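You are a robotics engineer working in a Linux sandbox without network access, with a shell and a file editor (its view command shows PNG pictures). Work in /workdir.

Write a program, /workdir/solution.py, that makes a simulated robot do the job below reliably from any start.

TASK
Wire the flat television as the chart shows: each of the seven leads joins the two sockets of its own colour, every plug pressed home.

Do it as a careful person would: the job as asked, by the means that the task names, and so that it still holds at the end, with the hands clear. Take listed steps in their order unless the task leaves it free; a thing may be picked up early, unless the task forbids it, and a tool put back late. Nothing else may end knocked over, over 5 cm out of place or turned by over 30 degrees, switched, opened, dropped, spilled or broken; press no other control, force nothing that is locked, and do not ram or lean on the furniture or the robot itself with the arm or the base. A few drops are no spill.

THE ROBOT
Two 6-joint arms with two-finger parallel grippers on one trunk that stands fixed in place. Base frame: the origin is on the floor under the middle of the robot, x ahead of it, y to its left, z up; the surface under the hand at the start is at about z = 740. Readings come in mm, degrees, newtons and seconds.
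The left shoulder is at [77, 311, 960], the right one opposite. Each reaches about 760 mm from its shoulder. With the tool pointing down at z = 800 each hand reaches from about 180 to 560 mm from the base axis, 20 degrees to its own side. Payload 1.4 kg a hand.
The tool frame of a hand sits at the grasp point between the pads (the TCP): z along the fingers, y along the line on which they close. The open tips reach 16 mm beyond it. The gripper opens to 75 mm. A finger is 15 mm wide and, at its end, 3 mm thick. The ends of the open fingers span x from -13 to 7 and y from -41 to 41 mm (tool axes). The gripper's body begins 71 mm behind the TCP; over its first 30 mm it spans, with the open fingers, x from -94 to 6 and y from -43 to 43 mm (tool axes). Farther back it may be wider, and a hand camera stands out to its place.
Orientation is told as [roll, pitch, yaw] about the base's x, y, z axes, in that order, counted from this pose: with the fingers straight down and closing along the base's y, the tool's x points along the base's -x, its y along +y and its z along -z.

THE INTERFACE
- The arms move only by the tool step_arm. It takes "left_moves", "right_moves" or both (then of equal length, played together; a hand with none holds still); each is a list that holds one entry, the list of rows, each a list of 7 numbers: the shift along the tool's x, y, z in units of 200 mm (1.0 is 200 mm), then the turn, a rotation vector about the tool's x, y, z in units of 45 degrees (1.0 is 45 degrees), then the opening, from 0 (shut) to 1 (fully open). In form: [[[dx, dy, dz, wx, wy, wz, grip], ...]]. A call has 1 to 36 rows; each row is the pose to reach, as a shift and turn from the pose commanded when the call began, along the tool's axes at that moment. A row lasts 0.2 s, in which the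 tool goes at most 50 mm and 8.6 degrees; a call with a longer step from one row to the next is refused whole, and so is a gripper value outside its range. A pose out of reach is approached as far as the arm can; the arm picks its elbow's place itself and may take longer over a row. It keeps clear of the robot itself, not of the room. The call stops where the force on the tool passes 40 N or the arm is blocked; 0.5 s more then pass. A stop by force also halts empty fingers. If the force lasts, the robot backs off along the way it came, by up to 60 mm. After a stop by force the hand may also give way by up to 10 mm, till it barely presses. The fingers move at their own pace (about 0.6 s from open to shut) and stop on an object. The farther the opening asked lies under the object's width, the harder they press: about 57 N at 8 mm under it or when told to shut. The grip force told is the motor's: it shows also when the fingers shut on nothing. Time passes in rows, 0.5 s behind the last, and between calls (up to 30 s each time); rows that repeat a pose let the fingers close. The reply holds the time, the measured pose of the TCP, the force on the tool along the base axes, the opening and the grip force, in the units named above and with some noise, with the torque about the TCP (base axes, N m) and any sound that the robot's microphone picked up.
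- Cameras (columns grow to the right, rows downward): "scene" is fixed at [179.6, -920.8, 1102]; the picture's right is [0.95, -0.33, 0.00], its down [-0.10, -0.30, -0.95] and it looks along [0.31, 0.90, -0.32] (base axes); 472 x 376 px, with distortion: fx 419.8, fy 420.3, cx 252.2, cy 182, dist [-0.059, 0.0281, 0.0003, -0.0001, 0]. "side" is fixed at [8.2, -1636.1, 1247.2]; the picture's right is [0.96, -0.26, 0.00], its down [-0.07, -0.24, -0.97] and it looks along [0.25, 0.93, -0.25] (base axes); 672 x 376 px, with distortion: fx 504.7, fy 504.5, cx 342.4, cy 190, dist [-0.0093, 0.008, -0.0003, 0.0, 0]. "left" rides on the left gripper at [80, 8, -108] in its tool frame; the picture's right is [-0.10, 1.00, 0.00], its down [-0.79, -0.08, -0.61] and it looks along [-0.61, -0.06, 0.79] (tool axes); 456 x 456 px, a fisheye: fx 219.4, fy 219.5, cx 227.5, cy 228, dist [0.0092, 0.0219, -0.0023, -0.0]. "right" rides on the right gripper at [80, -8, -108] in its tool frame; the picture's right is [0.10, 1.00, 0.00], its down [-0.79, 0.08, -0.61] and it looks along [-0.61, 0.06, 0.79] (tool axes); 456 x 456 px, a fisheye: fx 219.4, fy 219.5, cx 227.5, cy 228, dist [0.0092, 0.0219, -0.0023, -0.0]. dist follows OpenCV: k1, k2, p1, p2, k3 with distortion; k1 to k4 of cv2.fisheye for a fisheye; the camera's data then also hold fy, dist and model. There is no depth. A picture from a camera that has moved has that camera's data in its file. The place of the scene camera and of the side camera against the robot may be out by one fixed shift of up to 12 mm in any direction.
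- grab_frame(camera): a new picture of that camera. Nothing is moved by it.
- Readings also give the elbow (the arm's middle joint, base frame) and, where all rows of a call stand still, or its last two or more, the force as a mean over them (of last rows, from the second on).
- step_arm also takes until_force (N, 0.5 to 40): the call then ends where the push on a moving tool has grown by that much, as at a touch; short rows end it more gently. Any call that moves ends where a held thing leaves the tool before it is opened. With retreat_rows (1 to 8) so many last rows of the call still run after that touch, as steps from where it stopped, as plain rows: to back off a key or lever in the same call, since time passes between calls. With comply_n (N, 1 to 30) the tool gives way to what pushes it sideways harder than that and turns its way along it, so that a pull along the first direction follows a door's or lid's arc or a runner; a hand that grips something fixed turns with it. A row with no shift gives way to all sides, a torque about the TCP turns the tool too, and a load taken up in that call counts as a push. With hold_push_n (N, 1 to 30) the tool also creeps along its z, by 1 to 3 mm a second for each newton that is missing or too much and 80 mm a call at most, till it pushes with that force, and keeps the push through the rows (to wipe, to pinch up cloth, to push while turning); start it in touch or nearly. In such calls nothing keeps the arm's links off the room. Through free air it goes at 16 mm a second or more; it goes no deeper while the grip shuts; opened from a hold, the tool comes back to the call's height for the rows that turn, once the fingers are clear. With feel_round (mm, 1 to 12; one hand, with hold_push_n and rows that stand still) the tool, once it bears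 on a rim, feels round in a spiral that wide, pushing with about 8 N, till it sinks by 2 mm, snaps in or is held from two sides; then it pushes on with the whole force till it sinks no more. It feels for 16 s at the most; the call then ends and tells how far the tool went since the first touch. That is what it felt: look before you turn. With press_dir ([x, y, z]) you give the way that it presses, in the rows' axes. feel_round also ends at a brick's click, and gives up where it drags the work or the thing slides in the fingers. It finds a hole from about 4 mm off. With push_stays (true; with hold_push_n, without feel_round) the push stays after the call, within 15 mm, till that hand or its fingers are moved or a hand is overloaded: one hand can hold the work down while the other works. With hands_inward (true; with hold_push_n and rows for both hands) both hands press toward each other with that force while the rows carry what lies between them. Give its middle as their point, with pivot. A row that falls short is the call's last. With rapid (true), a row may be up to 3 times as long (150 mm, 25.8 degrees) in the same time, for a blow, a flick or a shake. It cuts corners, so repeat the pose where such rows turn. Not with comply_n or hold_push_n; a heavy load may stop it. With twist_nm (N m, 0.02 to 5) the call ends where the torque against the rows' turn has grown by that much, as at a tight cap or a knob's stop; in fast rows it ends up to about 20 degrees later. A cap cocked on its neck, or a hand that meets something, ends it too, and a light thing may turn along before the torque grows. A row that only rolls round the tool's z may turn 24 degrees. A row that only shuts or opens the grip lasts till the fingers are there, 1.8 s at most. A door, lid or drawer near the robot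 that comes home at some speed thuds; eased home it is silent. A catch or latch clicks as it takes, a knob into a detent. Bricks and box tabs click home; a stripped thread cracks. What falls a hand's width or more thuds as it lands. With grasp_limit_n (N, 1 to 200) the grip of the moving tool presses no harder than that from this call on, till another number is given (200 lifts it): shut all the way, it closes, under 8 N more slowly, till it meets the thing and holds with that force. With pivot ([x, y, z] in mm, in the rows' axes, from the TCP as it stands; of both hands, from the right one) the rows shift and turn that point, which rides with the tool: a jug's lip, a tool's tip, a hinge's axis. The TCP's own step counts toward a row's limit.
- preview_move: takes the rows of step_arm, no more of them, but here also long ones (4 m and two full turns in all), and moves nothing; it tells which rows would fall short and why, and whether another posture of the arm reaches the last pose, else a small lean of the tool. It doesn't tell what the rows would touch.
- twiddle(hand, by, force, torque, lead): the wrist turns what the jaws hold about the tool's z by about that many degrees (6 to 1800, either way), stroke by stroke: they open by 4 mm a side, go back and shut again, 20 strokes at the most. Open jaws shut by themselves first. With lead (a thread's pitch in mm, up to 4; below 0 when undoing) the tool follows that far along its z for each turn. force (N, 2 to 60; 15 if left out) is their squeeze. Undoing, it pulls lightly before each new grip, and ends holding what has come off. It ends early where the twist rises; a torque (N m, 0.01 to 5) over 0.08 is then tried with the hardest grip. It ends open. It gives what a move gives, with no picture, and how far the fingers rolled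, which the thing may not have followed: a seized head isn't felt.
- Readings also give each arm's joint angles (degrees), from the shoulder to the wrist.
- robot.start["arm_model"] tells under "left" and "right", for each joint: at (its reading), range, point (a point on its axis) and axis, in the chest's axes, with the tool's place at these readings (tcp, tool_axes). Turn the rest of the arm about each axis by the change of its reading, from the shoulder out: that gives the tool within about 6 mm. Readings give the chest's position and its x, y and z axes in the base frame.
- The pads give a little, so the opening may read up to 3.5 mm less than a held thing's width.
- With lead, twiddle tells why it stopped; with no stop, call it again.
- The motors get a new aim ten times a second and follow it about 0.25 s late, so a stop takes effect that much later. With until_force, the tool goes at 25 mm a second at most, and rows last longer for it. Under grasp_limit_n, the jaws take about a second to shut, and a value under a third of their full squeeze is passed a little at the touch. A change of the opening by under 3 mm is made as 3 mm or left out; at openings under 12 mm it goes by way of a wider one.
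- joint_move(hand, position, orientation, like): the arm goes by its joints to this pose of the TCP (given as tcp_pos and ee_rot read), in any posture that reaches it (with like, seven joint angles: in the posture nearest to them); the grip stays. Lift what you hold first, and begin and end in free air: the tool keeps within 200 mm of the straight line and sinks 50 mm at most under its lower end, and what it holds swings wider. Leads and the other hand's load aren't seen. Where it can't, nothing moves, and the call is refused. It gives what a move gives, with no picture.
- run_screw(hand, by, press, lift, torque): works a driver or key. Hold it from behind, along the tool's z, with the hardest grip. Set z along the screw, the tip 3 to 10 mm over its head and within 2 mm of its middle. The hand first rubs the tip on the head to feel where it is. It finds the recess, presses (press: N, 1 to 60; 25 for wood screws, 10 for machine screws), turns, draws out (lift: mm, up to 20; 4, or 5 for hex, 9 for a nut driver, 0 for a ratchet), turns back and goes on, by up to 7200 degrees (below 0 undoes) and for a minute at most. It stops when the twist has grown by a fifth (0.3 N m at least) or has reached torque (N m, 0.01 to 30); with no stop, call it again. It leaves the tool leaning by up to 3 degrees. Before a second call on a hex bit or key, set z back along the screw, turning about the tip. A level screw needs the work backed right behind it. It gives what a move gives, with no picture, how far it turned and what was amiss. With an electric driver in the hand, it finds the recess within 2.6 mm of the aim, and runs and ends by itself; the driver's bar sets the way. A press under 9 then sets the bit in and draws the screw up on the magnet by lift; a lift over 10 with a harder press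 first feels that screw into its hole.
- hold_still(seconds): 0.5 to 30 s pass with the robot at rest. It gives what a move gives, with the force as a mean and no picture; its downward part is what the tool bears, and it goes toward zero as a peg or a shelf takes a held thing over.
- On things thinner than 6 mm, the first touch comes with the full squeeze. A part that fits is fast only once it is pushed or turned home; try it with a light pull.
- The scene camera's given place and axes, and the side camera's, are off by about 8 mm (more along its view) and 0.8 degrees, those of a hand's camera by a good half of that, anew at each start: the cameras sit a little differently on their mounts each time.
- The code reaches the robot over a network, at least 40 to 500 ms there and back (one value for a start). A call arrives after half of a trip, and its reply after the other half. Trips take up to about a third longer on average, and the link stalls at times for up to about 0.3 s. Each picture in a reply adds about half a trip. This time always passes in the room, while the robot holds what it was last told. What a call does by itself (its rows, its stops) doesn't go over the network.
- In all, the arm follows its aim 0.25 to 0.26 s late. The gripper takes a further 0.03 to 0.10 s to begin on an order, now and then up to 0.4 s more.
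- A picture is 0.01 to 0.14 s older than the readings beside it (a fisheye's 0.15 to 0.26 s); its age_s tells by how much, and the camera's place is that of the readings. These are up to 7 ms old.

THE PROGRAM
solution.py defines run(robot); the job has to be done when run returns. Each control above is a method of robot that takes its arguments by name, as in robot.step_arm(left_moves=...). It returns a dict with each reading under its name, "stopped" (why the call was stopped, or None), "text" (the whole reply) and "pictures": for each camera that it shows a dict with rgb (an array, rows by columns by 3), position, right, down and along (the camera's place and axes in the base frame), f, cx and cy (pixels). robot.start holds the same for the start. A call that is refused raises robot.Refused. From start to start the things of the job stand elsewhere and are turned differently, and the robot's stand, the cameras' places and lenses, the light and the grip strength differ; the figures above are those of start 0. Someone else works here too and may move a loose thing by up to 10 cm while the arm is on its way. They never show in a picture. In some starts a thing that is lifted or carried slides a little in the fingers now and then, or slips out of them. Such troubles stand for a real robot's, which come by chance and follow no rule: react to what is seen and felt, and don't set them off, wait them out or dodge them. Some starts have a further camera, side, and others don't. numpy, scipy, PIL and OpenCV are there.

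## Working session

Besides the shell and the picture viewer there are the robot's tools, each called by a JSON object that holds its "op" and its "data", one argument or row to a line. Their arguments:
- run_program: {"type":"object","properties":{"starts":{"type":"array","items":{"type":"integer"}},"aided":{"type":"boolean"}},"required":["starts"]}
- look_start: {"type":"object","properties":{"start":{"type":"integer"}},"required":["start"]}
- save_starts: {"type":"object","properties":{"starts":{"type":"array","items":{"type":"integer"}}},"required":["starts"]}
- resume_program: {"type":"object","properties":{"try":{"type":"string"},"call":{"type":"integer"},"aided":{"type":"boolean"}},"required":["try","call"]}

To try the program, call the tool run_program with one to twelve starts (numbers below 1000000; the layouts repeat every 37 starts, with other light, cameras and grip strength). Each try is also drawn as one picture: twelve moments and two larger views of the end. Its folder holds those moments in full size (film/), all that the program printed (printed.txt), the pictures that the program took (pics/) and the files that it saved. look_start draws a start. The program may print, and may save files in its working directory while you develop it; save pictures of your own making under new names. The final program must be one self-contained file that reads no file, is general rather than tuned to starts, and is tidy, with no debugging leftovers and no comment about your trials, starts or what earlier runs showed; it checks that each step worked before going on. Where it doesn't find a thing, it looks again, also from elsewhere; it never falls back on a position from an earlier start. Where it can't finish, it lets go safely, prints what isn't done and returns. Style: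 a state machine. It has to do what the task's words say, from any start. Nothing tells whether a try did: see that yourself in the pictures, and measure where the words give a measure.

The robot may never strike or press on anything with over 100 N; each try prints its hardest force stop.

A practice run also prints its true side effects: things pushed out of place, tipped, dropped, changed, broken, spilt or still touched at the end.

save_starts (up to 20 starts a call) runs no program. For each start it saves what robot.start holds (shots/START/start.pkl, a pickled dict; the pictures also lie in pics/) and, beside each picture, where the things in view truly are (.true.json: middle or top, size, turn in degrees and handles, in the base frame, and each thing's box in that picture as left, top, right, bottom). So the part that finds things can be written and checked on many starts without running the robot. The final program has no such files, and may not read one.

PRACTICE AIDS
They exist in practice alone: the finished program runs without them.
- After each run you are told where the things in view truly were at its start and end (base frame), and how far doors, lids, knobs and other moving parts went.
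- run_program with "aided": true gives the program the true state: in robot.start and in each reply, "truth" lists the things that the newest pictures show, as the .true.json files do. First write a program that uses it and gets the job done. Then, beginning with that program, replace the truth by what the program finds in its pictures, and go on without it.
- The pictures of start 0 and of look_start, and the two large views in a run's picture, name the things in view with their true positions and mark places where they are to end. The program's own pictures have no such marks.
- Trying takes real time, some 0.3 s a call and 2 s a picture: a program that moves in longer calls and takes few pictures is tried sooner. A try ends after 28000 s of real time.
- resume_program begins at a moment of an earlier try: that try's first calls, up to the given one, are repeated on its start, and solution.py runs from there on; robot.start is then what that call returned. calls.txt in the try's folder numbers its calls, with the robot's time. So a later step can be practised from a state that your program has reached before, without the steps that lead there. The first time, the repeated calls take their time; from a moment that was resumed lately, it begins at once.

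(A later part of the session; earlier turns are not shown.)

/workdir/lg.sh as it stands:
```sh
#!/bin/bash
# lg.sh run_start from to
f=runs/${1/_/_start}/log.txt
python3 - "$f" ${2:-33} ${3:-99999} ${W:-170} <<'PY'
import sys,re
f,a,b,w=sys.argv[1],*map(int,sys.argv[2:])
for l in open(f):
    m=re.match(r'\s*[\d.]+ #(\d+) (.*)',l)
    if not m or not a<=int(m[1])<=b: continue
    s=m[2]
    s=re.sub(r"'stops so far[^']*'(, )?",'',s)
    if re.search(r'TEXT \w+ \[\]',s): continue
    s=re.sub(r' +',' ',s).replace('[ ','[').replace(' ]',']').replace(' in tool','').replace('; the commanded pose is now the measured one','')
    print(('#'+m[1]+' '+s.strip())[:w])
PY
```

{"op": "run_program", "data": {
  "starts": [1,2,5,7,9,11],
  "aided": true
}}

```text
start 1: the program ran to its end; ended at 4530 s after 1800 calls; force stops 0; side effects: flat brown a is still touched; picture: runs/043_start1/film.png
truly, at the start (base frame, mm): brown lead middle [459.0, -244.0, 744.0]; brown plug middle [353.0, -213.0, 748.0], turned -106.0 degrees; brown plug middle [565.0, -275.0, 748.0], turned -106.0 degrees; orange lead middle [474.0, 483.0, 744.0]; orange plug middle [354.0, 487.0, 748.0], turned -96.0 degrees; orange plug middle [595.0, 489.0, 748.0], turned -86.0 degrees; red lead middle [442.0, -355.0, 744.0]; red plug middle [315.0, -370.0, 748.0], turned -83.0 degrees; red plug middle [570.0, -340.0, 748.0], turned -83.0 degrees; blue lead middle [421.0, 333.0, 744.0]; blue plug middle [308.0, 380.0, 748.0], turned -113.0 degrees; blue plug middle [533.0, 285.0, 748.0], turned -113.0 degrees; yellow lead middle [322.0, 399.0, 744.0]; yellow plug middle [194.0, 406.0, 748.0], turned -93.0 degrees; yellow plug middle [450.0, 393.0, 748.0], turned -93.0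 degrees; white lead middle [407.0, -151.0, 744.0]
truly, at the end (base frame, mm): brown lead middle [403.0, 4.0, 1055.0]; brown plug middle [359.0, 26.0, 1085.0], turned 50.0 degrees; brown plug middle [385.0, -16.0, 966.0], turned 103.0 degrees; orange lead middle [329.0, 379.0, 750.0]; orange plug middle [418.0, 444.0, 747.0], turned 11.0 degrees; orange plug middle [297.0, 339.0, 747.0], turned 99.0 degrees; red lead middle [427.0, 110.0, 849.0]; red plug middle [410.0, 52.0, 786.0], turned -17.0 degrees; red plug middle [446.0, 168.0, 786.0], turned -15.0 degrees; blue lead middle [210.0, -4.0, 756.0]; blue plug middle [314.0, 26.0, 771.0], turned 60.0 degrees; blue plug middle [122.0, -9.0, 696.0], turned 166.0 degrees; yellow lead middle [320.0, -24.0, 816.0]; yellow plug middle [264.0, -42.0, 786.0], turned 163.0 degrees; yellow plug middle [383.0, -55.0, 787.0], turned 163.0 degrees; white lead middle [320.0, 109.0, 794.0]
RuntimeError('cap')
seated 5 cpu 1080

start 2: the program ran to its end; ended at 1394 s after 617 calls; force stops 1, the hardest at 40 N; side effects: none; picture: runs/043_start2/film.png
truly, at the start (base frame, mm): brown lead middle [291.0, -249.0, 744.0]; brown plug middle [195.0, -192.0, 748.0], turned -123.0 degrees; brown plug middle [387.0, -302.0, 748.0], turned -120.0 degrees; orange lead middle [419.0, 484.0, 744.0]; orange plug middle [304.0, 448.0, 748.0], turned -72.0 degrees; orange plug middle [534.0, 521.0, 748.0], turned -73.0 degrees; red lead middle [423.0, -359.0, 744.0]; red plug middle [299.0, -326.0, 748.0], turned -105.0 degrees; red plug middle [546.0, -392.0, 748.0], turned -105.0 degrees; blue lead middle [393.0, 283.0, 744.0]; blue plug middle [271.0, 285.0, 748.0], turned -91.0 degrees; blue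 plug middle [514.0, 280.0, 748.0], turned -91.0 degrees; yellow lead middle [327.0, 366.0, 744.0]; yellow plug middle [200.0, 376.0, 748.0], turned -94.0 degrees; yellow plug middle [455.0, 357.0, 748.0], turned -94.0 degrees; white lead middle [367.0, -230.0, 744.0]
truly, at the end (base frame, mm): brown lead middle [349.0, 182.0, 805.0]; brown plug middle [399.0, 164.0, 786.0], turned -178.0 degrees; brown plug middle [323.0, 191.0, 786.0], turned -178.0 degrees; orange lead middle [503.0, 114.0, 833.0]; orange plug middle [481.0, 170.0, 786.0], turned -178.0 degrees; orange plug middle [528.0, 75.0, 786.0], turned 0.0 degrees; red lead middle [429.0, 41.0, 844.0]; red plug middle [438.0, -30.0, 786.0], turned 0.0 degrees; red plug middle [437.0, 90.0, 786.0], turned -178.0 degrees; blue lead middle [490.0, -39.0, 845.0]; blue plug middle [527.0, 11.0, 786.0], turned 180.0 degrees; blue plug middle [468.0, -80.0, 786.0], turned -178.0 degrees; yellow lead middle [372.0, -171.0, 813.0]; yellow plug middle [444.0, -141.0, 786.0], turned 2.0 degrees; yellow plug middle [326.0, -164.0, 786.0], turned 1.0 degrees; white lead middle [351.0, 20.0, 826.0]
All seven leads are wired.
seated 14 cpu 148

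start 5: the program ran to its end; ended at 3999 s after 1800 calls; force stops 5, the hardest at 40 N; side effects: flat tv was pushed out of place; picture: runs/043_start5/film.png
truly, at the start (base frame, mm): brown lead middle [416.0, -224.0, 744.0]; brown plug middle [307.0, -204.0, 748.0], turned -101.0 degrees; brown plug middle [524.0, -246.0, 748.0], turned -104.0 degrees; orange lead middle [320.0, 538.0, 744.0]; orange plug middle [201.0, 559.0, 748.0], turned -100.0 degrees; orange plug middle [439.0, 517.0, 748.0], turned -100.0 degrees; red lead middle [319.0, -259.0, 744.0]; red plug middle [192.0, -275.0, 748.0], turned -83.0 degrees; red plug middle [446.0, -244.0, 748.0], turned -83.0 degrees; blue lead middle [321.0, 394.0, 744.0]; blue plug middle [202.0, 419.0, 748.0], turned -104.0 degrees; blue plug middle [440.0, 364.0, 748.0], turned -107.0 degrees; yellow lead middle [433.0, 380.0, 744.0]; yellow plug middle [306.0, 376.0, 748.0], turned -80.0 degrees; yellow plug middle [560.0, 370.0, 748.0], turned -95.0 degrees; white lead middle [333.0, -169.0, 744.0]
truly, at the end (base frame, mm): brown lead middle [466.0, 513.0, 814.0]; brown plug middle [500.0, 503.0, 786.0], turned -30.0 degrees; brown plug middle [446.0, 564.0, 786.0], turned -29.0 degrees; orange lead middle [574.0, 426.0, 799.0]; orange plug middle [569.0, 363.0, 786.0], turned 153.0 degrees; orange plug middle [575.0, 469.0, 786.0], turned 153.0 degrees; red lead middle [451.0, 367.0, 829.0]; red plug middle [440.0, 314.0, 786.0], turned -30.0 degrees; red plug middle [497.0, 419.0, 786.0], turned 154.0 degrees; blue lead middle [284.0, -55.0, 755.0]; blue plug middle [285.0, -35.0, 749.0], turned 148.0 degrees; blue plug middle [229.0, 6.0, 748.0], turned 164.0 degrees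; yellow lead middle [316.0, 209.0, 823.0]; yellow plug middle [277.0, 251.0, 786.0], turned 153.0 degrees; yellow plug middle [392.0, 214.0, 786.0], turned 152.0 degrees; white lead middle [402.0, 374.0, 812.0]
RuntimeError('cap')
seated 12 cpu 727

start 7: the program ran to its end; ended at 1864 s after 966 calls; force stops 0; side effects: none; picture: runs/043_start7/film.png
truly, at the start (base frame, mm): brown lead middle [418.0, -269.0, 744.0]; brown plug middle [309.0, -254.0, 748.0], turned -98.0 degrees; brown plug middle [528.0, -283.0, 748.0], turned -98.0 degrees; orange lead middle [521.0, 533.0, 744.0]; orange plug middle [401.0, 548.0, 748.0], turned -97.0 degrees; orange plug middle [641.0, 518.0, 748.0], turned -97.0 degrees; red lead middle [369.0, -348.0, 744.0]; red plug middle [241.0, -363.0, 748.0], turned -83.0 degrees; red plug middle [496.0, -333.0, 748.0], turned -83.0 degrees; blue lead middle [377.0, 386.0, 744.0]; blue plug middle [256.0, 404.0, 748.0], turned -99.0 degrees; blue plug middle [497.0, 367.0, 748.0], turned -99.0 degrees; yellow lead middle [354.0, 435.0, 744.0]; yellow plug middle [227.0, 456.0, 748.0], turned -100.0 degrees; yellow plug middle [480.0, 414.0, 748.0], turned -100.0 degrees; white lead middle [366.0, -176.0, 744.0]
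truly, at the end (base frame, mm): brown lead middle [340.0, 255.0, 804.0]; brown plug middle [402.0, 245.0, 787.0], turned -173.0 degrees; brown plug middle [324.0, 263.0, 786.0], turned -174.0 degrees; orange lead middle [504.0, 211.0, 814.0]; orange plug middle [483.0, 261.0, 786.0], turned -172.0 degrees; orange plug middle [541.0, 171.0, 786.0], turned 8.0 degrees; red lead middle [457.0, 113.0, 849.0]; red plug middle [464.0, 56.0, 786.0], turned 7.0 degrees; red plug middle [448.0, 176.0, 786.0], turned 8.0 degrees; blue lead middle [529.0, 55.0, 846.0]; blue plug middle [547.0, 107.0, 786.0], turned -173.0 degrees; blue plug middle [500.0, 10.0, 786.0], turned -174.0 degrees; yellow lead middle [410.0, -64.0, 810.0]; yellow plug middle [482.0, -53.0, 786.0], turned -171.0 degrees; yellow plug middle [368.0, -90.0, 786.0], turned 9.0 degrees; white lead middle [357.0, 90.0, 803.0]
All seven leads are wired.
seated 14 cpu 251

start 9: the program ran to its end; ended at 4090 s after 1800 calls; force stops 1, the hardest at 40 N; side effects: flat red a on the floor; flat red b on the floor; flat blue a on the floor; flat blue b on the floor; flat yellow b is still touched; picture: runs/043_start9/film.png
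truly, at the start (base frame, mm): brown lead middle [619.0, -281.0, 744.0]; brown plug middle [526.0, -340.0, 748.0], turned -57.0 degrees; brown plug middle [712.0, -221.0, 748.0], turned -57.0 degrees; orange lead middle [450.0, 478.0, 744.0]; orange plug middle [329.0, 491.0, 748.0], turned -96.0 degrees; orange plug middle [570.0, 465.0, 748.0], turned -96.0 degrees; red lead middle [499.0, -369.0, 744.0]; red plug middle [372.0, -355.0, 748.0], turned -96.0 degrees; red plug middle [627.0, -383.0, 748.0], turned -96.0 degrees; blue lead middle [453.0, 329.0, 744.0]; blue plug middle [332.0, 345.0, 748.0], turned -98.0 degrees; blue plug middle [573.0, 311.0, 748.0], turned -98.0 degrees; yellow lead middle [464.0, 374.0, 744.0]; yellow plug middle [337.0, 389.0, 748.0], turned -97.0 degrees; yellow plug middle [592.0, 359.0, 748.0], turned -97.0 degrees; white lead middle [518.0, -242.0, 744.0]
truly, at the end (base frame, mm): brown lead middle [422.0, -318.0, 760.0]; brown plug middle [447.0, -390.0, 750.0], turned 129.0 degrees; brown plug middle [377.0, -249.0, 753.0], turned -13.0 degrees; orange lead middle [466.0, -344.0, 772.0]; orange plug middle [382.0, -306.0, 747.0], turned 128.0 degrees; orange plug middle [545.0, -410.0, 749.0], turned -45.0 degrees; red lead middle [220.0, -99.0, 31.0]; red plug middle [290.0, -18.0, 9.0], turned -137.0 degrees; red plug middle [163.0, -206.0, 8.0], turned 62.0 degrees; blue plug middle [294.0, 21.0, 8.0], turned 19.0 degrees; yellow lead middle [404.0, 11.0, 1049.0]; yellow plug middle [408.0, 22.0, 951.0], turned -70.0 degrees; yellow plug middle [442.0, -35.0, 1095.0], turned -157.0 degrees; white lead middle [349.0, 82.0, 815.0]; white plug middle [367.0, 15.0, 786.0], turned 158.0 degrees; white plug middle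 [350.0, 123.0, 786.0], turned -21.0 degrees
RuntimeError('cap')
seated 3 cpu 905

start 11: the program ran to its end; ended at 3940 s after 1423 calls; force stops 2, the hardest at 40 N; side effects: flat white b on the floor; picture: runs/043_start11/film.png
truly, at the start (base frame, mm): brown lead middle [567.0, -304.0, 744.0]; brown plug middle [461.0, -334.0, 748.0], turned -74.0 degrees; brown plug middle [674.0, -274.0, 748.0], turned -74.0 degrees; orange lead middle [568.0, 309.0, 744.0]; orange plug middle [448.0, 325.0, 748.0], turned -98.0 degrees; orange plug middle [688.0, 292.0, 748.0], turned -98.0 degrees; red lead middle [546.0, -378.0, 744.0]; red plug middle [429.0, -430.0, 748.0], turned -66.0 degrees; red plug middle [663.0, -326.0, 748.0], turned -66.0 degrees; blue lead middle [515.0, 269.0, 744.0]; blue plug middle [393.0, 267.0, 748.0], turned -90.0 degrees; blue plug middle [636.0, 271.0, 748.0], turned -90.0 degrees; yellow lead middle [417.0, 281.0, 745.0]; yellow plug middle [293.0, 312.0, 748.0], turned -99.0 degrees; yellow plug middle [536.0, 234.0, 748.0], turned -116.0 degrees; white lead middle [500.0, -275.0, 744.0]
truly, at the end (base frame, mm): brown lead middle [465.0, 190.0, 818.0]; brown plug middle [421.0, 187.0, 786.0], turned -12.0 degrees; brown plug middle [490.0, 144.0, 786.0], turned -12.0 degrees; orange lead middle [576.0, 87.0, 815.0]; orange plug middle [571.0, 133.0, 786.0], turned -12.0 degrees; orange plug middle [596.0, 30.0, 786.0], turned 170.0 degrees; red lead middle [480.0, 14.0, 837.0]; red plug middle [510.0, 63.0, 786.0], turned 170.0 degrees; red plug middle [486.0, -53.0, 786.0], turned 168.0 degrees; blue lead middle [526.0, -51.0, 804.0]; blue plug middle [581.0, -33.0, 786.0], turned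 -10.0 degrees; blue plug middle [505.0, -109.0, 786.0], turned -10.0 degrees; yellow lead middle [413.0, -141.0, 828.0]; yellow plug middle [348.0, -161.0, 786.0], turned -14.0 degrees; yellow plug middle [468.0, -163.0, 786.0], turned 169.0 degrees; white lead middle [199.0, -117.0, 42.0]
Not wired: white.
seated 12 cpu 799
```

```bash
cd /workdir && for s in 1 5 9 11; do echo "== $s"; grep -a "SETBACK\|ERROR\|CHAOS" runs/043_start$s/log.txt | cut -c1-110 | awk '{ $2=""; print }' | head -60 | paste -sd'|' | sed 's/SETBACK //g' | cut -c1-3000; done
```

```text
== 1
417.0  CHAOS drop right|421.3  a move was stopped (chaos: left the tool)|587.0  CHAOS drop right|591.7  a move was stopped (chaos: left the tool)|743.9  the hands cannot meet at the hanging plug|1091.1  CHAOS drop left|1095.3  a move was stopped (chaos: left the tool)|1162.9  CHAOS drop left|1167.6  a move was stopped (chaos: left the tool)|1235.0  a move was stopped (out of reach)|1293.2  the lead lies out of reach|1388.2  the lead is no longer there|1444.1  the lead lies out of reach|1657.9  the hanging plug is not to be seen|1834.4  the lead is no longer there|1930.8  CHAOS drop right|1935.2  a move was stopped (chaos: left the tool)|1946.2  the lead lies out of reach|2192.4  the lead is no longer there|2251.1  the fingers do not get round the plug|2313.4  the plug is out of reach|2336.7  the lead lies out of reach|2371.3  the lead lies out of reach|2425.4  the plug is out of reach|2487.6  the plug is out of reach|2561.0  the lead is no longer there|2629.0  the lead is no longer there|2717.3  the plug is not well between the fingers|2756.9  the lead is no longer there|2843.5  the fingers do not get round the plug|2913.5  the lead is no longer there|2982.8  the lead is no longer there|3058.1  the lead is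 no longer there|3156.5  the plug is not well between the fingers|3251.9  the plug is not well between the fingers|3322.6  the lead is no longer there|3391.3  the lead is no longer there|3453.0  the lead is no longer there|3528.0  the lead is no longer there|3605.5  the lead is no longer there|3675.8  the lead is no longer there|3744.4  the lead is no longer there|3876.7  the hanging plug is not to be seen|3901.1  the hanging plug is not to be seen|3922.0  the hanging plug is not to be seen|4010.2  the hanging plug is not to be seen|4169.9  CHAOS drop right|4174.2  a move was stopped (chaos: left the tool)|4344.2  the television has been moved|4379.6  a move was stopped (out of reach)|4388.0  a move was stopped (out of reach)|4401.4  a move was stopped (out of reach)
== 5
220.4  CHAOS drop left|229.9  CHAOS drop left|234.0  a move was stopped (chaos: left the tool)|322.5  the hanging plug is not to be seen|344.6  the hanging plug is not to be seen|371.3  the hanging plug is not to be seen|391.9  the hanging plug is not to be seen|462.6  CHAOS drop left|466.9  a move was stopped (chaos: left the tool)|624.8  the fingers do not get round the plug|663.3  the fingers do not get round the plug|701.3  CHAOS drop right|705.6  a move was stopped (chaos: left the tool)|800.9  CHAOS drop left|805.1  a move was stopped (chaos: left the tool)|843.5  the fingers do not get round the plug|951.4  CHAOS drop right|956.0  a move was stopped (chaos: left the tool)|1204.7  CHAOS drop left|1208.8  a move was stopped (chaos: left the tool)|1249.8  the fingers do not get round the plug|1447.5  the plug sits badly in the fingers|1844.3  the hands cannot meet at the hanging plug|1937.6  the sockets cannot be made out|1944.8  the sockets cannot be made out|2031.6  the sockets cannot be made out|2039.5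  the sockets cannot be made out|2118.2  the sockets cannot be made out|2125.6  the sockets cannot be made out|2199.8  the plug sits badly in the fingers|2259.4  the sockets cannot be made out|2267.3  the television has been moved|2609.3  a move was stopped (stopped in row 34 (right hand): the arm was blocked; the commanded po|2654.0  the plug is out of reach|2801.2  a move was stopped (stopped in row 25 (right hand): the arm was blocked; the commanded po|3038.7  the hands cannot meet at the hanging plug|3153.7  the sockets cannot be made out|3160.4  the sockets cannot be made out|3252.4  the sockets cannot be made out|3259.9  the sockets cannot be made out|3352.2  the sockets cannot be made out|3359.4  the sockets cannot be made out|3470.0  the hands cannot meet at the hanging plug|3507.6  the television has been moved|3663.8  a move was stopped (stopped in row 12 (left hand): the arm was blocked; the commanded pos|3677.0  a move was stopped (stopped in row 4 (left hand): the arm was blocked (forearm on somethi|3712.6  a move was stopped (stopped in row 15 (left hand): the arm was blocked (forearm on someth|3749.6  a move was stopped (stopped in row 20 (left hand): the arm was blocked (forearm on someth|3760.9  a move was stopped (stopped in row 12 (left hand): the arm was blocked (forearm on someth|3794.3  a move was stopped (stopped in row 11 (left hand): the arm was blocked; the commanded pos|3830.5  a move was stopped (stopped in row 13 (left hand): the arm was blocked (forearm on someth|3842.0  a move was stopped (stopped in row 12 (left hand): the force on the tool passed its limit|3877.8  a move was stopped (stopped in row 16 (left hand): the arm was blocked (forearm on someth|3888.3  a move was stopped (stopped in row 12 (left hand): the force on the tool passed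 its limit|3923.8  a move was stopped (stopped in row 13 (left hand): the arm was blocked (forearm on someth|3959.6  a move was stopped (stopped in row 17 (left hand): the arm
== 9
155.3  CHAOS drop right|160.0  a move was stopped (chaos: left the tool)|182.7  a move was stopped (out of reach)|204.7  a move was stopped (out of reach)|228.6  a move was stopped (out of reach)|251.9  a move was stopped (out of reach)|462.9  CHAOS drop right|498.4  CHAOS drop right|523.6  the plug has shifted in the fingers|575.4  the plug is not well between the fingers|626.8  CHAOS drop right|631.0  a move was stopped (chaos: left the tool)|1372.3  CHAOS drop right|1376.5  a move was stopped (chaos: left the tool)|1538.2  CHAOS drop right|1542.3  a move was stopped (chaos: left the tool)|1571.4  the lead lies out of reach|1945.4  the fingers do not get round the plug|2017.8  the lead is no longer there|2120.7  the fingers do not get round the plug|2191.0  the lead is no longer there|2261.7  the lead is no longer there|2474.8  a move was stopped (stopped in row 24 (left hand): the arm was blocked (arm near the othe|2517.2  the sockets cannot be made out|2524.1  the sockets cannot be made out|2559.5  CHAOS drop right|2563.7  a move was stopped (chaos: left the tool)|2622.2  the sockets cannot be made out|2675.9  the hanging plug is not to be seen|2697.9  the hanging plug is not to be seen|2756.7  the hanging plug is not to be seen|2780.9  the hanging plug is not to be seen|2923.0  the sockets cannot be made out|2928.4  the sockets cannot be made out|2935.8  the sockets cannot be made out|3015.2  the plug sits badly in the fingers|3058.9  the fingers do not get round the plug|3102.2  a move was stopped (stopped in row 10 (left hand): the arm was blocked (arm near the othe|3139.7  the fingers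 do not get round the plug|3219.2  the plug does not come out|3240.3  the plug does not come out|3337.1  the fingers do not get round the plug|3376.6  the fingers do not get round the plug|3420.7  the fingers do not get round the plug|3460.6  the fingers do not get round the plug|3529.2  the sockets cannot be made out|3545.0  the sockets cannot be made out|3637.9  the television has been moved|3799.4  the lead lies out of reach|3831.2  the lead lies out of reach|3863.6  the lead lies out of reach|4080.2  the hanging plug is not to be seen
== 11
135.7  the fingers do not get round the plug|283.1  the plug sits badly in the fingers|391.3  CHAOS drop right|397.0  a move was stopped (chaos: left the tool)|501.4  the hands cannot meet at the hanging plug|576.1  the hands cannot meet at the hanging plug|621.8  CHAOS drop right|626.6  a move was stopped (chaos: left the tool)|681.4  the fingers do not get round the plug|834.1  the hanging plug is not to be seen|911.8  a move was stopped (out of reach)|972.2  the plug sits badly in the fingers|1457.7  the plug sits badly in the fingers|1503.5  CHAOS drop left|1508.3  a move was stopped (chaos: left the tool)|1874.1  the hand is held back|1930.8  a move was stopped (out of reach)|2088.8  CHAOS drop right|2093.6  a move was stopped (chaos: left the tool)|2123.6  the lead is no longer there|2167.6  the lead is no longer there|2214.8  the lead is no longer there|2269.3  the lead is no longer there|2311.2  the lead is no longer there|2353.6  the lead is no longer there|2396.6  the lead is no longer there|2501.8  CHAOS drop left|2506.6  a move was stopped (chaos: left the tool)|2649.8  CHAOS drop right|2654.5  a move was stopped (chaos: left the tool)|2777.3  the plug sits badly in the fingers|3237.1  the lead is no longer there|3278.0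  the lead is no longer there|3357.4  the lead is no longer there|3421.4  the plug is not well between the fingers|3476.6  the lead is no longer there|3506.7  the lead is no longer there|3535.5  the lead is no longer there|3607.3  the lead is no longer there|3640.0  the lead is no longer there|3673.6  the lead is no longer there|3701.5  the lead is no longer there|3744.2  the lead is no longer there|3777.1  the lead is no longer there|3808.1  the lead is no longer there|3843.2  the lead is no longer there|3872.5  the lead is no longer there
```

```bash
cd /workdir && for s in 2 7; do echo "== $s"; grep -a "SETBACK\|ERROR\|CHAOS" runs/043_start$s/log.txt | cut -c1-110 | awk '{ $2=""; print }' | head -60 | paste -sd'|' | sed 's/SETBACK //g' | cut -c1-3000; done; cat l2.sh; cat sm.py
```

```text
== 2
358.5  CHAOS stop|358.5  chaos|436.0  CHAOS stop|436.0  chaos|445.7  CHAOS stop|445.7  chaos|486.7  CHAOS stop|486.7  chaos|674.5  CHAOS stop|674.5  chaos|879.5  CHAOS stop|879.5  chaos|1005.8  CHAOS stop|1005.8  chaos|1246.4  CHAOS stop|1246.4  chaos
== 7
136.1  CHAOS drop left|239.6  CHAOS drop left|243.7  a move was stopped (chaos: left the tool)|299.3  CHAOS drop left|303.3  a move was stopped (chaos: left the tool)|667.8  CHAOS drop right|671.8  a move was stopped (chaos: left the tool)|714.7  the plug is out of reach|731.0  CHAOS drop left|741.8  the plug is not well between the fingers|758.1  the hanging plug is not to be seen|782.2  the hanging plug is not to be seen|1711.2  the plug sits badly in the fingers
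#!/bin/bash
W=${W:-130} ./lg.sh $1 $2 $3 | grep -v "opt \|gripcost\|push ${X:+\|$X}" | sed 's/ err.*$//'
import sys,re,glob,collections
short={'FETCH':'F','TAKE_OVER':'TO','TAKE_HANGING':'TH','SEAT':'S','UNPLUG':'U','LAY_DOWN':'LAY','INSPECT':'I','FINISH':'END','SURVEY':'SV'}
why={'not well between':'pinch','no longer there':'gone','was not found':'nolead','lies out of reach':'far','not to be seen':'noplug','cannot meet':'meet','plug is out of reach':'reach','get round':'gives','sits badly':'bad','slipped out':'SLIP','made out':'tv','has shifted':'shift','does not go in':'noin','come out':'noout','left the tool':'DROP','blocked':'BLOCK','force':'FORCE','(out of reach':'OOR'}
tot=collections.Counter()
for d in sorted(glob.glob(f'runs/{sys.argv[1]}_start*'),key=lambda s:int(s.split('start')[1])):
    out=[];col=None;st=None
    try: lines=open(d+'/log.txt').read().split('\n')
    except: continue
    for l in lines:
        w=l.split()
        if len(w)<3: continue
        if w[2] in short:
            if w[3]!=col: col=w[3]; out.append(f'[{col}]')
            st=short[w[2]]; out.append(st+w[1]); tot[st]+=1
        elif w[2]=='SETBACK':
            k=next((v for k,v in why.items() if k in l),l[20:60]); out[-1]+='!'+k; tot[st+'!'+k]+=1
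        elif w[2]=='ENTER': out[-1]+='+' if w[-1]=='True' else '-'; tot['enter'+w[-1]]+=1
        elif w[2]=='PRESS': out[-1]+='P' if w[-1]=='True' else 'p'; tot['press'+w[-1]]+=1
        elif 'heard: pop' in l or 'heard: thud' in l: out[-1]+='(pop)' if 'pop' in l else '(thud)'
        elif w[2]=='WALL' and len(sys.argv)>2: out.append(l[12:])
        elif w[2]=='Traceback' and 'cap' not in ''.join(lines[-6:]): out.append('CRASH')
    print(d.split('start')[1]+':',' '.join(out))
print(dict(sorted(tot.items())))
```

```bash
cd /workdir && python sm.py 043 | cut -c1-2600; diff dev/src_042/f_job.py src/f_job.py | head -150
```

```text
1: [None] SV#0 [red] F#32 TH#47 S#62+P S#74+P [brown] F#86 TO#101 TO#118 TH#135 S#148+P S#159+P [white] F#177(thud)!DROP F#194 TO#211 TH#224 S#237+P TO#253 S#270!DROP U#274(pop) TO#291 TH#308!meet TH#340 S#359+P TO#371 S#388+P [green] F#400 TH#415 S#430+P TO#442 S#455+P [blue] F#466 TO#481(thud)!DROP F#493 TO#508!DROP F#523(thud)!OOR F#540!far F#552!gone F#573!far F#587 TO#622 TO#639 TH#656!noplug TH#668 S#683+P TO#696 TO#713 S#730+P [yellow] F#745!gone F#751 TH#766 TO#779(thud)!DROP F#794!far F#796 TO#811 TH#824 S#839+P TO#853 S#870+P [orange] F#882!gone F#906!gives F#936!reach F#957!far F#963!far F#977!reach F#998!reach F#1019!gone F#1044!gone F#1069!pinch F#1104!gone F#1122!gives F#1158!gone F#1183!gone F#1208!gone F#1233!pinch F#1267!pinch F#1301!gone F#1326!gone F#1351!gone F#1372!gone F#1397!gone F#1422!gone F#1447!gone [None] I#1472 [blue] U#1496(pop) TH#1514(pop)!noplug TH#1529!noplug TH#1535!noplug TH#1541!noplug LAY#1563 [None] I#1567 [green] U#1591(pop) TO#1611(pop) TH#1628(thud)!DROP [None] I#1638 [brown] U#1662(pop) TO#1674(pop) TH#1691 S#1719! the television has been moved S#1722!OOR TO#1735!OOR TO#1738!OOR LAY#1741 [None] I#1748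 [brown] F#1772 TO#1793
2: [None] SV#0 [green] F#32 TO#47 TH#60 S#75+P S#87+P [white] F#101 TH#116 S#133+P TO#146!chaos TO#153 S#166+P [red] F#180!chaos F#189!chaos F#192 TH#209!chaos TH#211 S#224+P TO#236 TO#253 S#270+P [blue] F#284!chaos TH#300 S#316+P S#332+P [yellow] F#346 TH#361 S#374+!chaos TO#387 S#404+P [orange] F#418 TO#433!chaos TO#442 TH#459 S#474+P TO#490 S#507+P [brown] F#521 TH#536 S#549!chaos S#551+P TO#566 S#579+P [None] I#592 END#616
5: [None] SV#0 [green] F#32 TO#49 TH#62 S#77+P S#93+!DROP U#108(pop) TH#127!noplug TH#144!noplug TH#150!noplug TH#157!noplug LAY#163 F#167 TH#182(thud)!DROP F#190 TO#209 TO#222 TH#240!gives TH#266!gives TH#281 S#295!DROP TH#299 S#319--(thud)!DROP TH#344!gives TH#358(thud)!DROP [white] F#390 TH#411 S#428+P S#446-+P [red] F#465 TO#480 TH#493 S#506(thud)!DROP TH#516!gives TH#536 S#553+P TO#567 TO#584 S#601+P [blue] F#615 TO#630!bad TO#643 TO#660 TH#677 S#690+P S#706+P [yellow] F#719 TH#734 S#749+P S#766+P [orange] F#778(pop) TO#793 TH#810!meet TH#840 S#872!tv S#875!tv TO#878 TH#898 S#917!tv S#920!tv TO#923 TH#943 S#958!tv S#961!tv TO#964 TH#984!bad TH#1005 S#1030!tv S#1033! the television has been moved TO#1036 TH#1056 S#1069+P TO#1092 S#1112+P [None] I#1127 [white] U#1151(pop) TO#1168 TH#1186 S#1202!BLOCK S#1205+P TO#1219!reach TO#1227 S#1247+P [brown] F#1268 TH#1285 S#1298!BLOCK S#1301+P TO#1315 S#1335+P [green] F#1347(pop) TH#1372!meet TH#1400 TH#1424 S#1443!tv S#1446!tv TO#1449 TH#1469 S#1487!tv S#1490!tv TO#1493 TH#1510 S#1528!tv S#1531!tv TO#1534 TH#1550!meet TH#1582 S#1595! the television has been moved S#1598+P TO#1612 S#1629+P [None] I#1643 [blue] F#1667!BLOCK F#1672!BLOCK F#1679!BLOCK F#1692!BLOCK F#1705!BLOCK F#1710!BLOCK F#1723!BLOCK F#1736!FORCE F#1741!BLOCK F#1754!FORCE F#1759!BLOCK F#1772!BLOCK F#1785!FORCE F#1790
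7: [None] SV#0 [green] F#32 TO#53 TO#72 TH#92 S#105+P S#120!DROP U#124(pop) TH#146(thud)!DROP F#158 TO#179 TO#196 TH#213 S#229+P TO#245 TO#262 S#279+P [white] F#293 TH#308 S#325+P TO#340!DROP U#354(pop) TO#370!reach TO#375!pinch TH#394!noplug TH#400!noplug LAY#406 F#410 TO#425 TH#442 S#470+P TO#484 S#501+P [red] F#518 TH#533 S#548+P S#566+P [blue] F#580 TH#601 S#616+P S#632+P [yellow] F#648 TH#665 S#680+P TO#695 S#708+P [orange] F#722 TO#737 TH#754 S#769+P TO#785 S#802+P [brown] F#817 TH#832 S#849+P TO#864!bad TO#877 TO#895 S#915-+P [None] I#941 END#965
9: [None] SV#0 [blue] F#32 TO#47 TH#60(thud)!DROP F#72!OOR F#81!OOR F#90!OOR F#101!OOR F#110 TO#125 TH#142 S#157+P TO#173 TO#190 S#207-+p!shift TO#254 TO#271!pinch TO#288 S#305!DROP [green] F#317 TO#332 TO#349 TH#367 S#382+P S#396+P [orange] F#408 TO#423 TH#440 S#453+P TO#483 S#498+P [white] F#511 TH#526 TO#539 TH#559 S#574+P TO#591 S#608+P [yellow] F#620 TH#635 TO#648 TH#669 S#685!DROP TH#690 S#703+P TO#717 S#734+P [red] F#747 TO#762(thud)!DROP F#767!far F#773 TO#798 TO#815 TH#832 S#845-+P S#877+P [brown] F#890!gives F#928!gone F#953!gives F#991!gone F#1017!gone F#1042(pop) TH#1083!BLOCK TH#1113 S#1126!tv S#1129!tv TO#1132(thud)!DROP [None] I#1155 [red] U#1179!tv U#1186(pop) TH#1203!noplug TH#1209!noplug TH#1215!noplug TH#1232!noplug LAY#1238 [None] I#1242 [yellow] U#1266(pop) TH#1285(pop) S#1302!tv S#1305!tv S#1308!tv TO#1311 TH#1331!bad TO#1352!gives TH#1378!BLOCK TH#1390!gives LAY#1404 [None] I#1408 [orange] U#1432!noout U#1443!noout U#1454(pop) TO#1471 TH#1484!gives TH#1504!gives TH#1524!gives TH#1545!gives LAY#1565 [None] I#1569 [green] U#1593!tv U#1600!tv U#1607(pop) TH#1624(pop) S#1643! the television has been moved S#1646+P S#1666+P [None] I#1680 [blue] F#1704!far F#1714!far F#1720!far F#1726 TO#1759 TH#1785!noplug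 TH#1799
11: [None] SV#0 [blue] F#32!gives F#50 TO#65 TO#82 TH#95!bad S#116+P TO#131 TO#148 S#165(thud)!DROP U#169(pop) TH#183!meet TH#211!meet TH#239(thud)!DROP F#257!gives F#275 TO#296 TH#315!noplug TH#330!OOR TH#355!bad S#378+P TO#395 TO#408 S#425-+P [green] F#457 TH#472 S#487+P S#499-+P [yellow] F#525 TH#540 S#557+P TO#572!bad TO#585 TO#602(thud)!DROP U#608(pop) TO#621 TH#638 S#653+P TO#666 S#683+P [orange] F#697 TO#712 TH#729 S#745!the hand is held back S#761+P!OOR TO#785 S#798-+P [white] F#824 TO#839(thud)!DROP F#854!gone F#859!gone F#866!gone F#875!gone F#887!gone F#895!gone F#903!gone [red] F#911 TH#928 TO#943(thud)!DROP F#951 TH#966 S#982+P TO#996(thud)!DROP U#1004(pop) TO#1020 TH#1037!bad TH#1058 S#1080+P TO#1100 S#1117+P [brown] F#1134 TO#1149 TO#1166 TH#1184 S#1201+P S#1220+P [white] F#1241!gone F#1249!gone F#1257!gone F#1270(thud)!pinch F#1293!gone F#1305!gone F#1313!gone F#1321!gone F#1334!gone F#1342!gone F#1350!gone F#1358!gone F#1366!gone F#1374!gone F#1382!gone F#1390!gone [None] I#1398 END#1422
{'END': 3, 'F': 140, 'F!BLOCK': 10, 'F!DROP': 1, 'F!FORCE': 3, 'F!OOR': 5, 'F!chaos': 3, 'F!far': 9, 'F!gives': 6, 'F!gone': 41, 'F!pinch': 4, 'F!reach': 3, 'I': 14, 'LAY': 7, 'S': 125, 'S! the television has been moved': 4, 'S!BLOCK': 2, 'S!DROP': 9, 'S!OOR': 2, 'S!chaos': 2, 'S!shift': 1, 'S!the hand is held back': 1, 'S!tv': 18, 'SV': 6, 'TH': 113, 'TH!BLOCK': 2, 'TH!DROP': 6, 'TH!OOR': 1, 'TH!bad': 5, 'TH!chaos': 1, 'TH!gives': 9, 'TH!meet': 6, 'TH!noplug': 17, 'TO': 115, 'TO!DROP': 10, 'TO!OOR': 2, 'TO!bad': 3, 'TO!chaos': 2, 'TO!gives': 1, 'TO!pinch': 2, 'TO!reach': 2, 'U': 20, 'U!noout': 2, 'U!tv': 3, 'enterFalse': 9, 'enterTrue': 90, 'pressFalse': 1, 'pressTrue': 87}
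150,153c150,152
<         def anywhere(points):
<             """The sockets look like plugs of their colour, and the television's pale margin like a white lead."""
<             free, off = norm(points[..., None, :] - alike).min(-1) > 17, room.off_tv(points)
<             return free & (room.on_table(points) | (off < 40)) & ((colour != "white") | (np.abs(off + 11) > 14))
---
>         def on_tv(points):
>             """The sockets are left out, since they look like plugs of their colour."""
>             return (room.off_tv(points) < 5) & (norm(points[..., None, :] - alike).min(-1) > 17)
156,158c155,159
<             hand, places = self.nearer(spot), [(room.on_table, flat_ground)]
<             if room.off_tv(spot) < (60 if fallen else -20):
<                 places.append((anywhere, room.ground))
---
>             hand, searches = self.nearer(spot), [(find_lead, room.on_table, flat_ground)]
>             if room.off_tv(spot) < (60 if fallen else -20) and colour != "white":
>                 searches.append((find_lead, lambda points: on_tv(points) | room.on_table(points), room.ground))
>             if fallen:
>                 searches += [(find_loose_plug, room.on_table, flat_ground), (find_loose_plug, on_tv, room.ground)]
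161,169c162,166
<             for allowed, ground in places:
<                 path, score = find_lead(view, colour, allowed, ground, True, self.decoys)
<                 if score > best[0]:
<                     best = score, view, [path, path[::-1]], ground
<             if fallen and best[0] < 0.5:
<                 # A lead that has curled up can only be followed for a stretch.
<                 path, score = find_lead(view, colour, room.on_table, flat_ground, False, self.decoys)
<                 if score / 2 > best[0]:
<                     best = score / 2, view, [path], flat_ground
---
>             for find, allowed, ground in searches:
>                 if find == find_lead or best[0] < 0.8:
>                     path, score = find(view, colour, allowed, ground, self.decoys)
>                     if score > best[0]:
>                         best = score, view, [path, path[::-1]] if find == find_lead else [path], ground
172c169
<         if best[0] < (0.25 if fallen else 0.35):
---
>         if best[0] < 0.35:
173a171
>             self.fallen.add(colour)
197c195,196
<         path, score = find_lead(view, self.colour, lambda points: norm(points - course[0]) < 28, ground, False)
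---
>         find = find_loose_plug if self.colour in self.fallen else partial(find_lead, whole=False)
>         path, score = find(view, self.colour, lambda points: norm(points - course[0]) < 28, ground)
```

View /workdir/runs/043_start5/film.png

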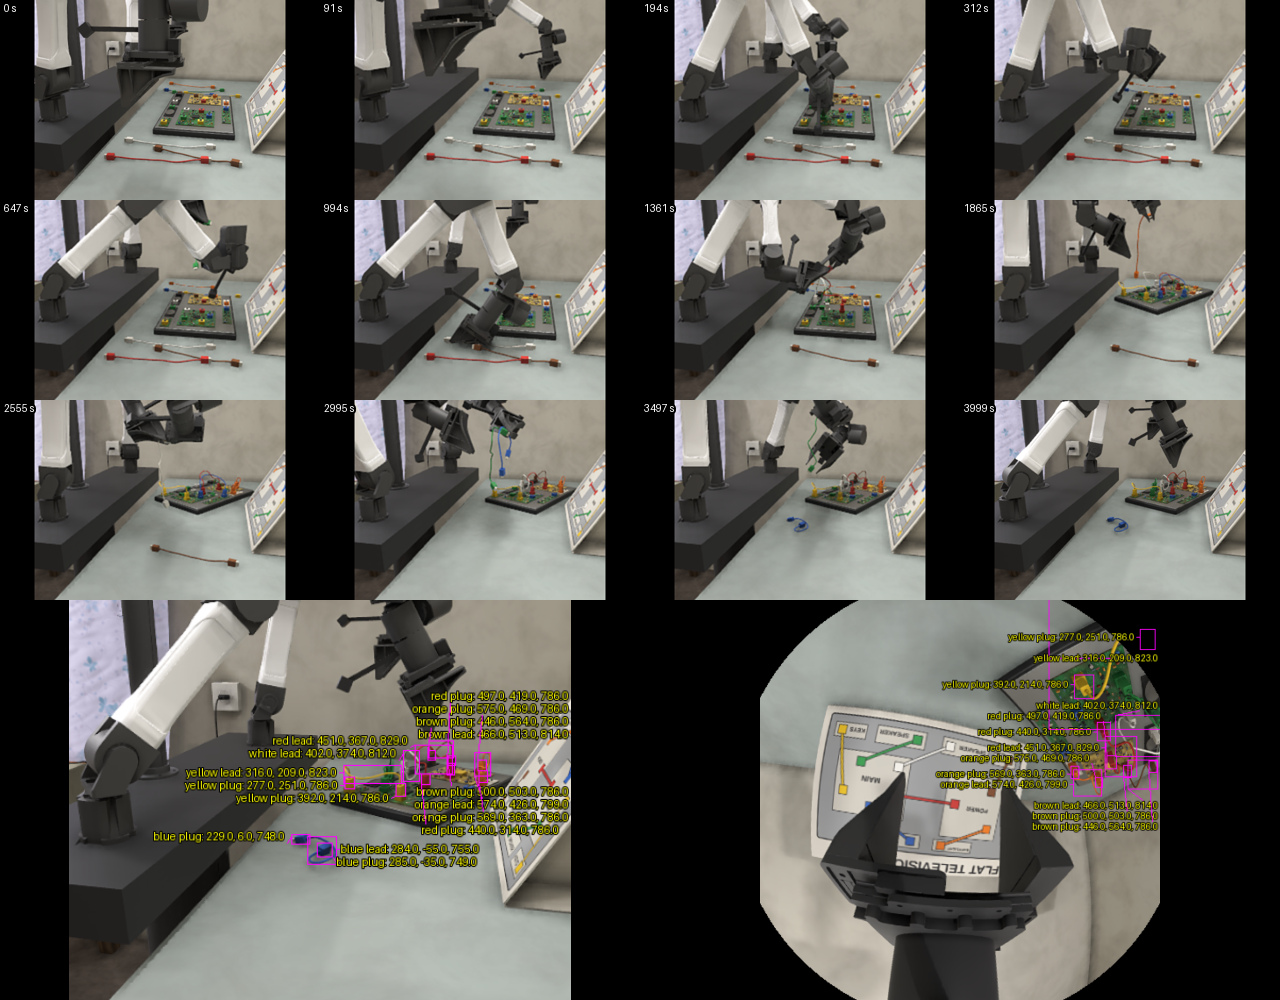

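```bash
cd /workdir && W=200 ./lg.sh 043_5 749 800 | cut -c1-220 | head -120
```

```text
#749 plug r 0.65 [1.9 -0.1 15.] 52 -88 d [-0.1 2.6 0.5 0.5 -0.3 2.2] err [-2.4 8. -0.9]
#749 plug r 0.75 [3. -0. 13.5] 56 90 d [-0. 0.8 0.4 4.2 -0.1 -0.] err [-3.8 6.5 -1.]
#749 plug r 0.66 [3. -0. 13.5] 56 90 d [-0. 0.8 0.4 4.1 -0.1 -0.] err [-3.8 6.5 -1.]
#749 SEAT yellow right ('right', ('yellow', 1), 90, False) {'left': (56, 3, 'n'), 'right': (56, 3, 'n')}
#752 plug r 0.88 [3.1 0. 13.5] 56 -88 d [0. -0. 0.1 0. -0.3 2.2] err [-4.2 6.1 -3.2]
#752 tip [-0.5 -1.2 46.2] h 46.0 rot [-12.9 13.8 -2.1] true [-6.8 -5.1 49.3] -177.0 16
#754 plug r 0.91 [3. -0. 13.5] 56 -88 d [-0. -0. -0.1 0. -0.6 2.4] err [-2.7 5.4 -2.5]
#754 tip [-4. -5.8 10.5] h 8.8 rot [-12.8 13.8 1.4] true [-9.6 -8.3 13.] -174.0 15
#756 plug r 0.91 [3.1 -0. 13.5] 56 -88 d [-0. -0. 0.1 0. -0.5 2.5] err [-2.7 5.5 -2.6]
#756 tip [-3.9 -5.4 9.4] h 7.7 rot [-12.4 13.7 1.] true [-9.5 -7.9 12.] -174.0 15
#758 plug r 1.00 [3. -0. 13.5] 56 -88 d [-0. -0. -0. 0. -0.8 2.3] err [-3. 5.3 -2.8]
#758 tip [-4.3 -3.3 8.5] h 6.6 rot [-12.5 14. 1.4] true [-9.8 -6.1 11.3] -174.0 15
#760 push [-1.3 5.3 -13.] F [-2.9 -4.7 12.8]
#760 ENTER [-5. -2.6 0.5] (14.0, 12.0) [-0.2 0.9 -3.8] True
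#761 push [-0. 0. -22.] F [-1.6 -0.7 22.5]
#762 TEXT step_arm ['heard: snap']
#762 push [-0. 0. -24.] F [1. 0.3 23.]
#763 push [-0. 0. -1.] F [-0.8 -0.6 1.8]
#763 PRESS True
#763 RELEASE yellow right ('right', ('yellow', 1), 90, False) {'left': (56, 3, 'n'), 'right': (56, 3, 'n')}
#764 grip right 26 gap 26.2 z [415.3 -49. 796.2]
#766 rise lag [10.1 9.7]
#766 SEAT yellow right ('left', ('yellow', 0), -90, False) {'left': (56, 3, 'n')}
#769 plug l 0.83 [3.2 0.3 12.7] 56 -89 d [0.3 0. -0.1 -0. -2.9 1.1] err [-5.3 3.8 3.4]
#769 tip [-4.5 -0.4 39.6] h 37.7 rot [10.8 14.4 -3.2] true [-0.5 4.9 36.2] 176.0 17
#771 plug l 0.78 [3.3 -0.1 12.8] 56 90 d [-0.1 0. 0.1 0. 0.4 -0.1] err [-3.1 3.6 3.7]
#771 tip [-3.1 1.1 9.5] h 8.2 rot [12.6 13.6 -1.9] true [0.7 4. 5.8] 178.0 18
#773 push [-0.8 -5.5 -13.] F [0.1 3.5 12.4]
#773 ENTER [-5. 2.6 0.5] (14.0, -12.0) [-0.2 -1.5 -4.1] True
#774 TEXT step_arm ['heard: snap']
#774 push [2.2 0. -22.] F [-2.4 -0.5 21.9]
#775 push [0.1 0. -1.] F [0.1 1.8 2.7]
#775 PRESS True
#775 RELEASE yellow right ('left', ('yellow', 0), -90, False) {'left': (56, 3, 'n')}
#776 grip left 26 gap 25.8 z [296.7 -59.3 802.6]
#778 rise lag [19.9 18.2]
#778 FETCH orange right ('left', ('orange', 1), -90, False) {}
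#779 TEXT step_arm ['heard: pop, thud']
#780 lead orange 0.78 [196.8 568. 744.] [429.8 551.1 744.]
#780 pick left 0.85 [199. 568. 759.] 87 False
#780 pick left 1.63 [446. 555. 759.] -80 False
#783 lead orange 1.0 [181.3 565.8 744.] [272.1 559.4 744.]
#783 plug l 0.80 [21.7 -6.9 55.7] 86 -90 d [-1.1 6.7 0.6 1.8 -3.6 -0.4] err [-22.6 8.4 6.6]
#783 pick left 0.85 [185. 566. 761.] 87 False
#785 plug l 0.88 [2.2 -2.5 33.9] 86 -89 d [1.1 0.9 1.2 -1.1 0.1 1.] err [-22.9 6.9 3.5]
#787 plug l 0.89 [2.3 -0.1 20.9] 85 90 d [0. 2.4 1.2 1.3 0.1 -1.1] err [-22.4 6.6 2.2]
#789 plug l 0.88 [2.8 0.6 7.5] 86 89 d [0. 2.7 0.7 -1. -0.2 -0.7] err [-22. 6.3 2.7]
#790 grip left 0 gap 12.2 z [184.8 565.2 758.]
#793 plug l 0.66 [1.9 0.1 12.4] 87 90 d [0.1 2.2 1. 1.1 0.1 -0.] err [-18. 8.5 2.6]
#793 plug l 0.70 [1.1 0. 15.] 101 90 d [0. 4.8 0.4 14.9 0.3 -0.4] err [-16.6 8.3 1.4]
#793 plug l 0.61 [1.1 0. 15.] 101 90 d [0. 4.8 0.4 14.9 0.3 -0.4] err [-16.6 8.3 1.4]
#793 TAKE_OVER orange right -90 ('left', ('orange', 1), -90, False) {'left': (87, 4, 'n')}
#793 opt 6 0.6 [399.2 -3.6 1070.6 -103.7 58.2 174.3] 0.2
#793 opt 6 0.77 [290.5 39. 1021.3 -97.2 60.7 -58.9] 0.2
#793 opt 6 0.73 [294.7 40.2 1023.4 -68.6 23. -26.8] 0.2
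#793 pass 0.20 [310. 45. 1094.] [-30. 29. 131.] [105. 69. 72.]
#795 plug l 0.62 [0.2 0.2 15.] 89 89 d [0.2 2.6 -1.6 1.3 -0.5 -0.8] err [-3.8 5.1 5.1]
#795 plug l 0.65 [0.1 0.1 16.8] 101 89 d [0.1 4.4 -1.6 13.5 -0.2 -1.2] err [-3.5 4.8 4.1]
#795 plug l 0.56 [0.1 0.1 16.8] 101 89 d [0.1 4.4 -1.6 13.4 -0.2 -1.2] err [-3.5 4.8 4.1]
#797 hands 1.71 skew [0. 0. 0.] -> [-1. 0.8 -7.6] giver [22.1 10.4 60.9]
#800 hands 1.83 skew [-1.3 0.4 -7.5] -> [-1.9 -0.6 -5.9] giver [19.9 12.2 31.9]
```

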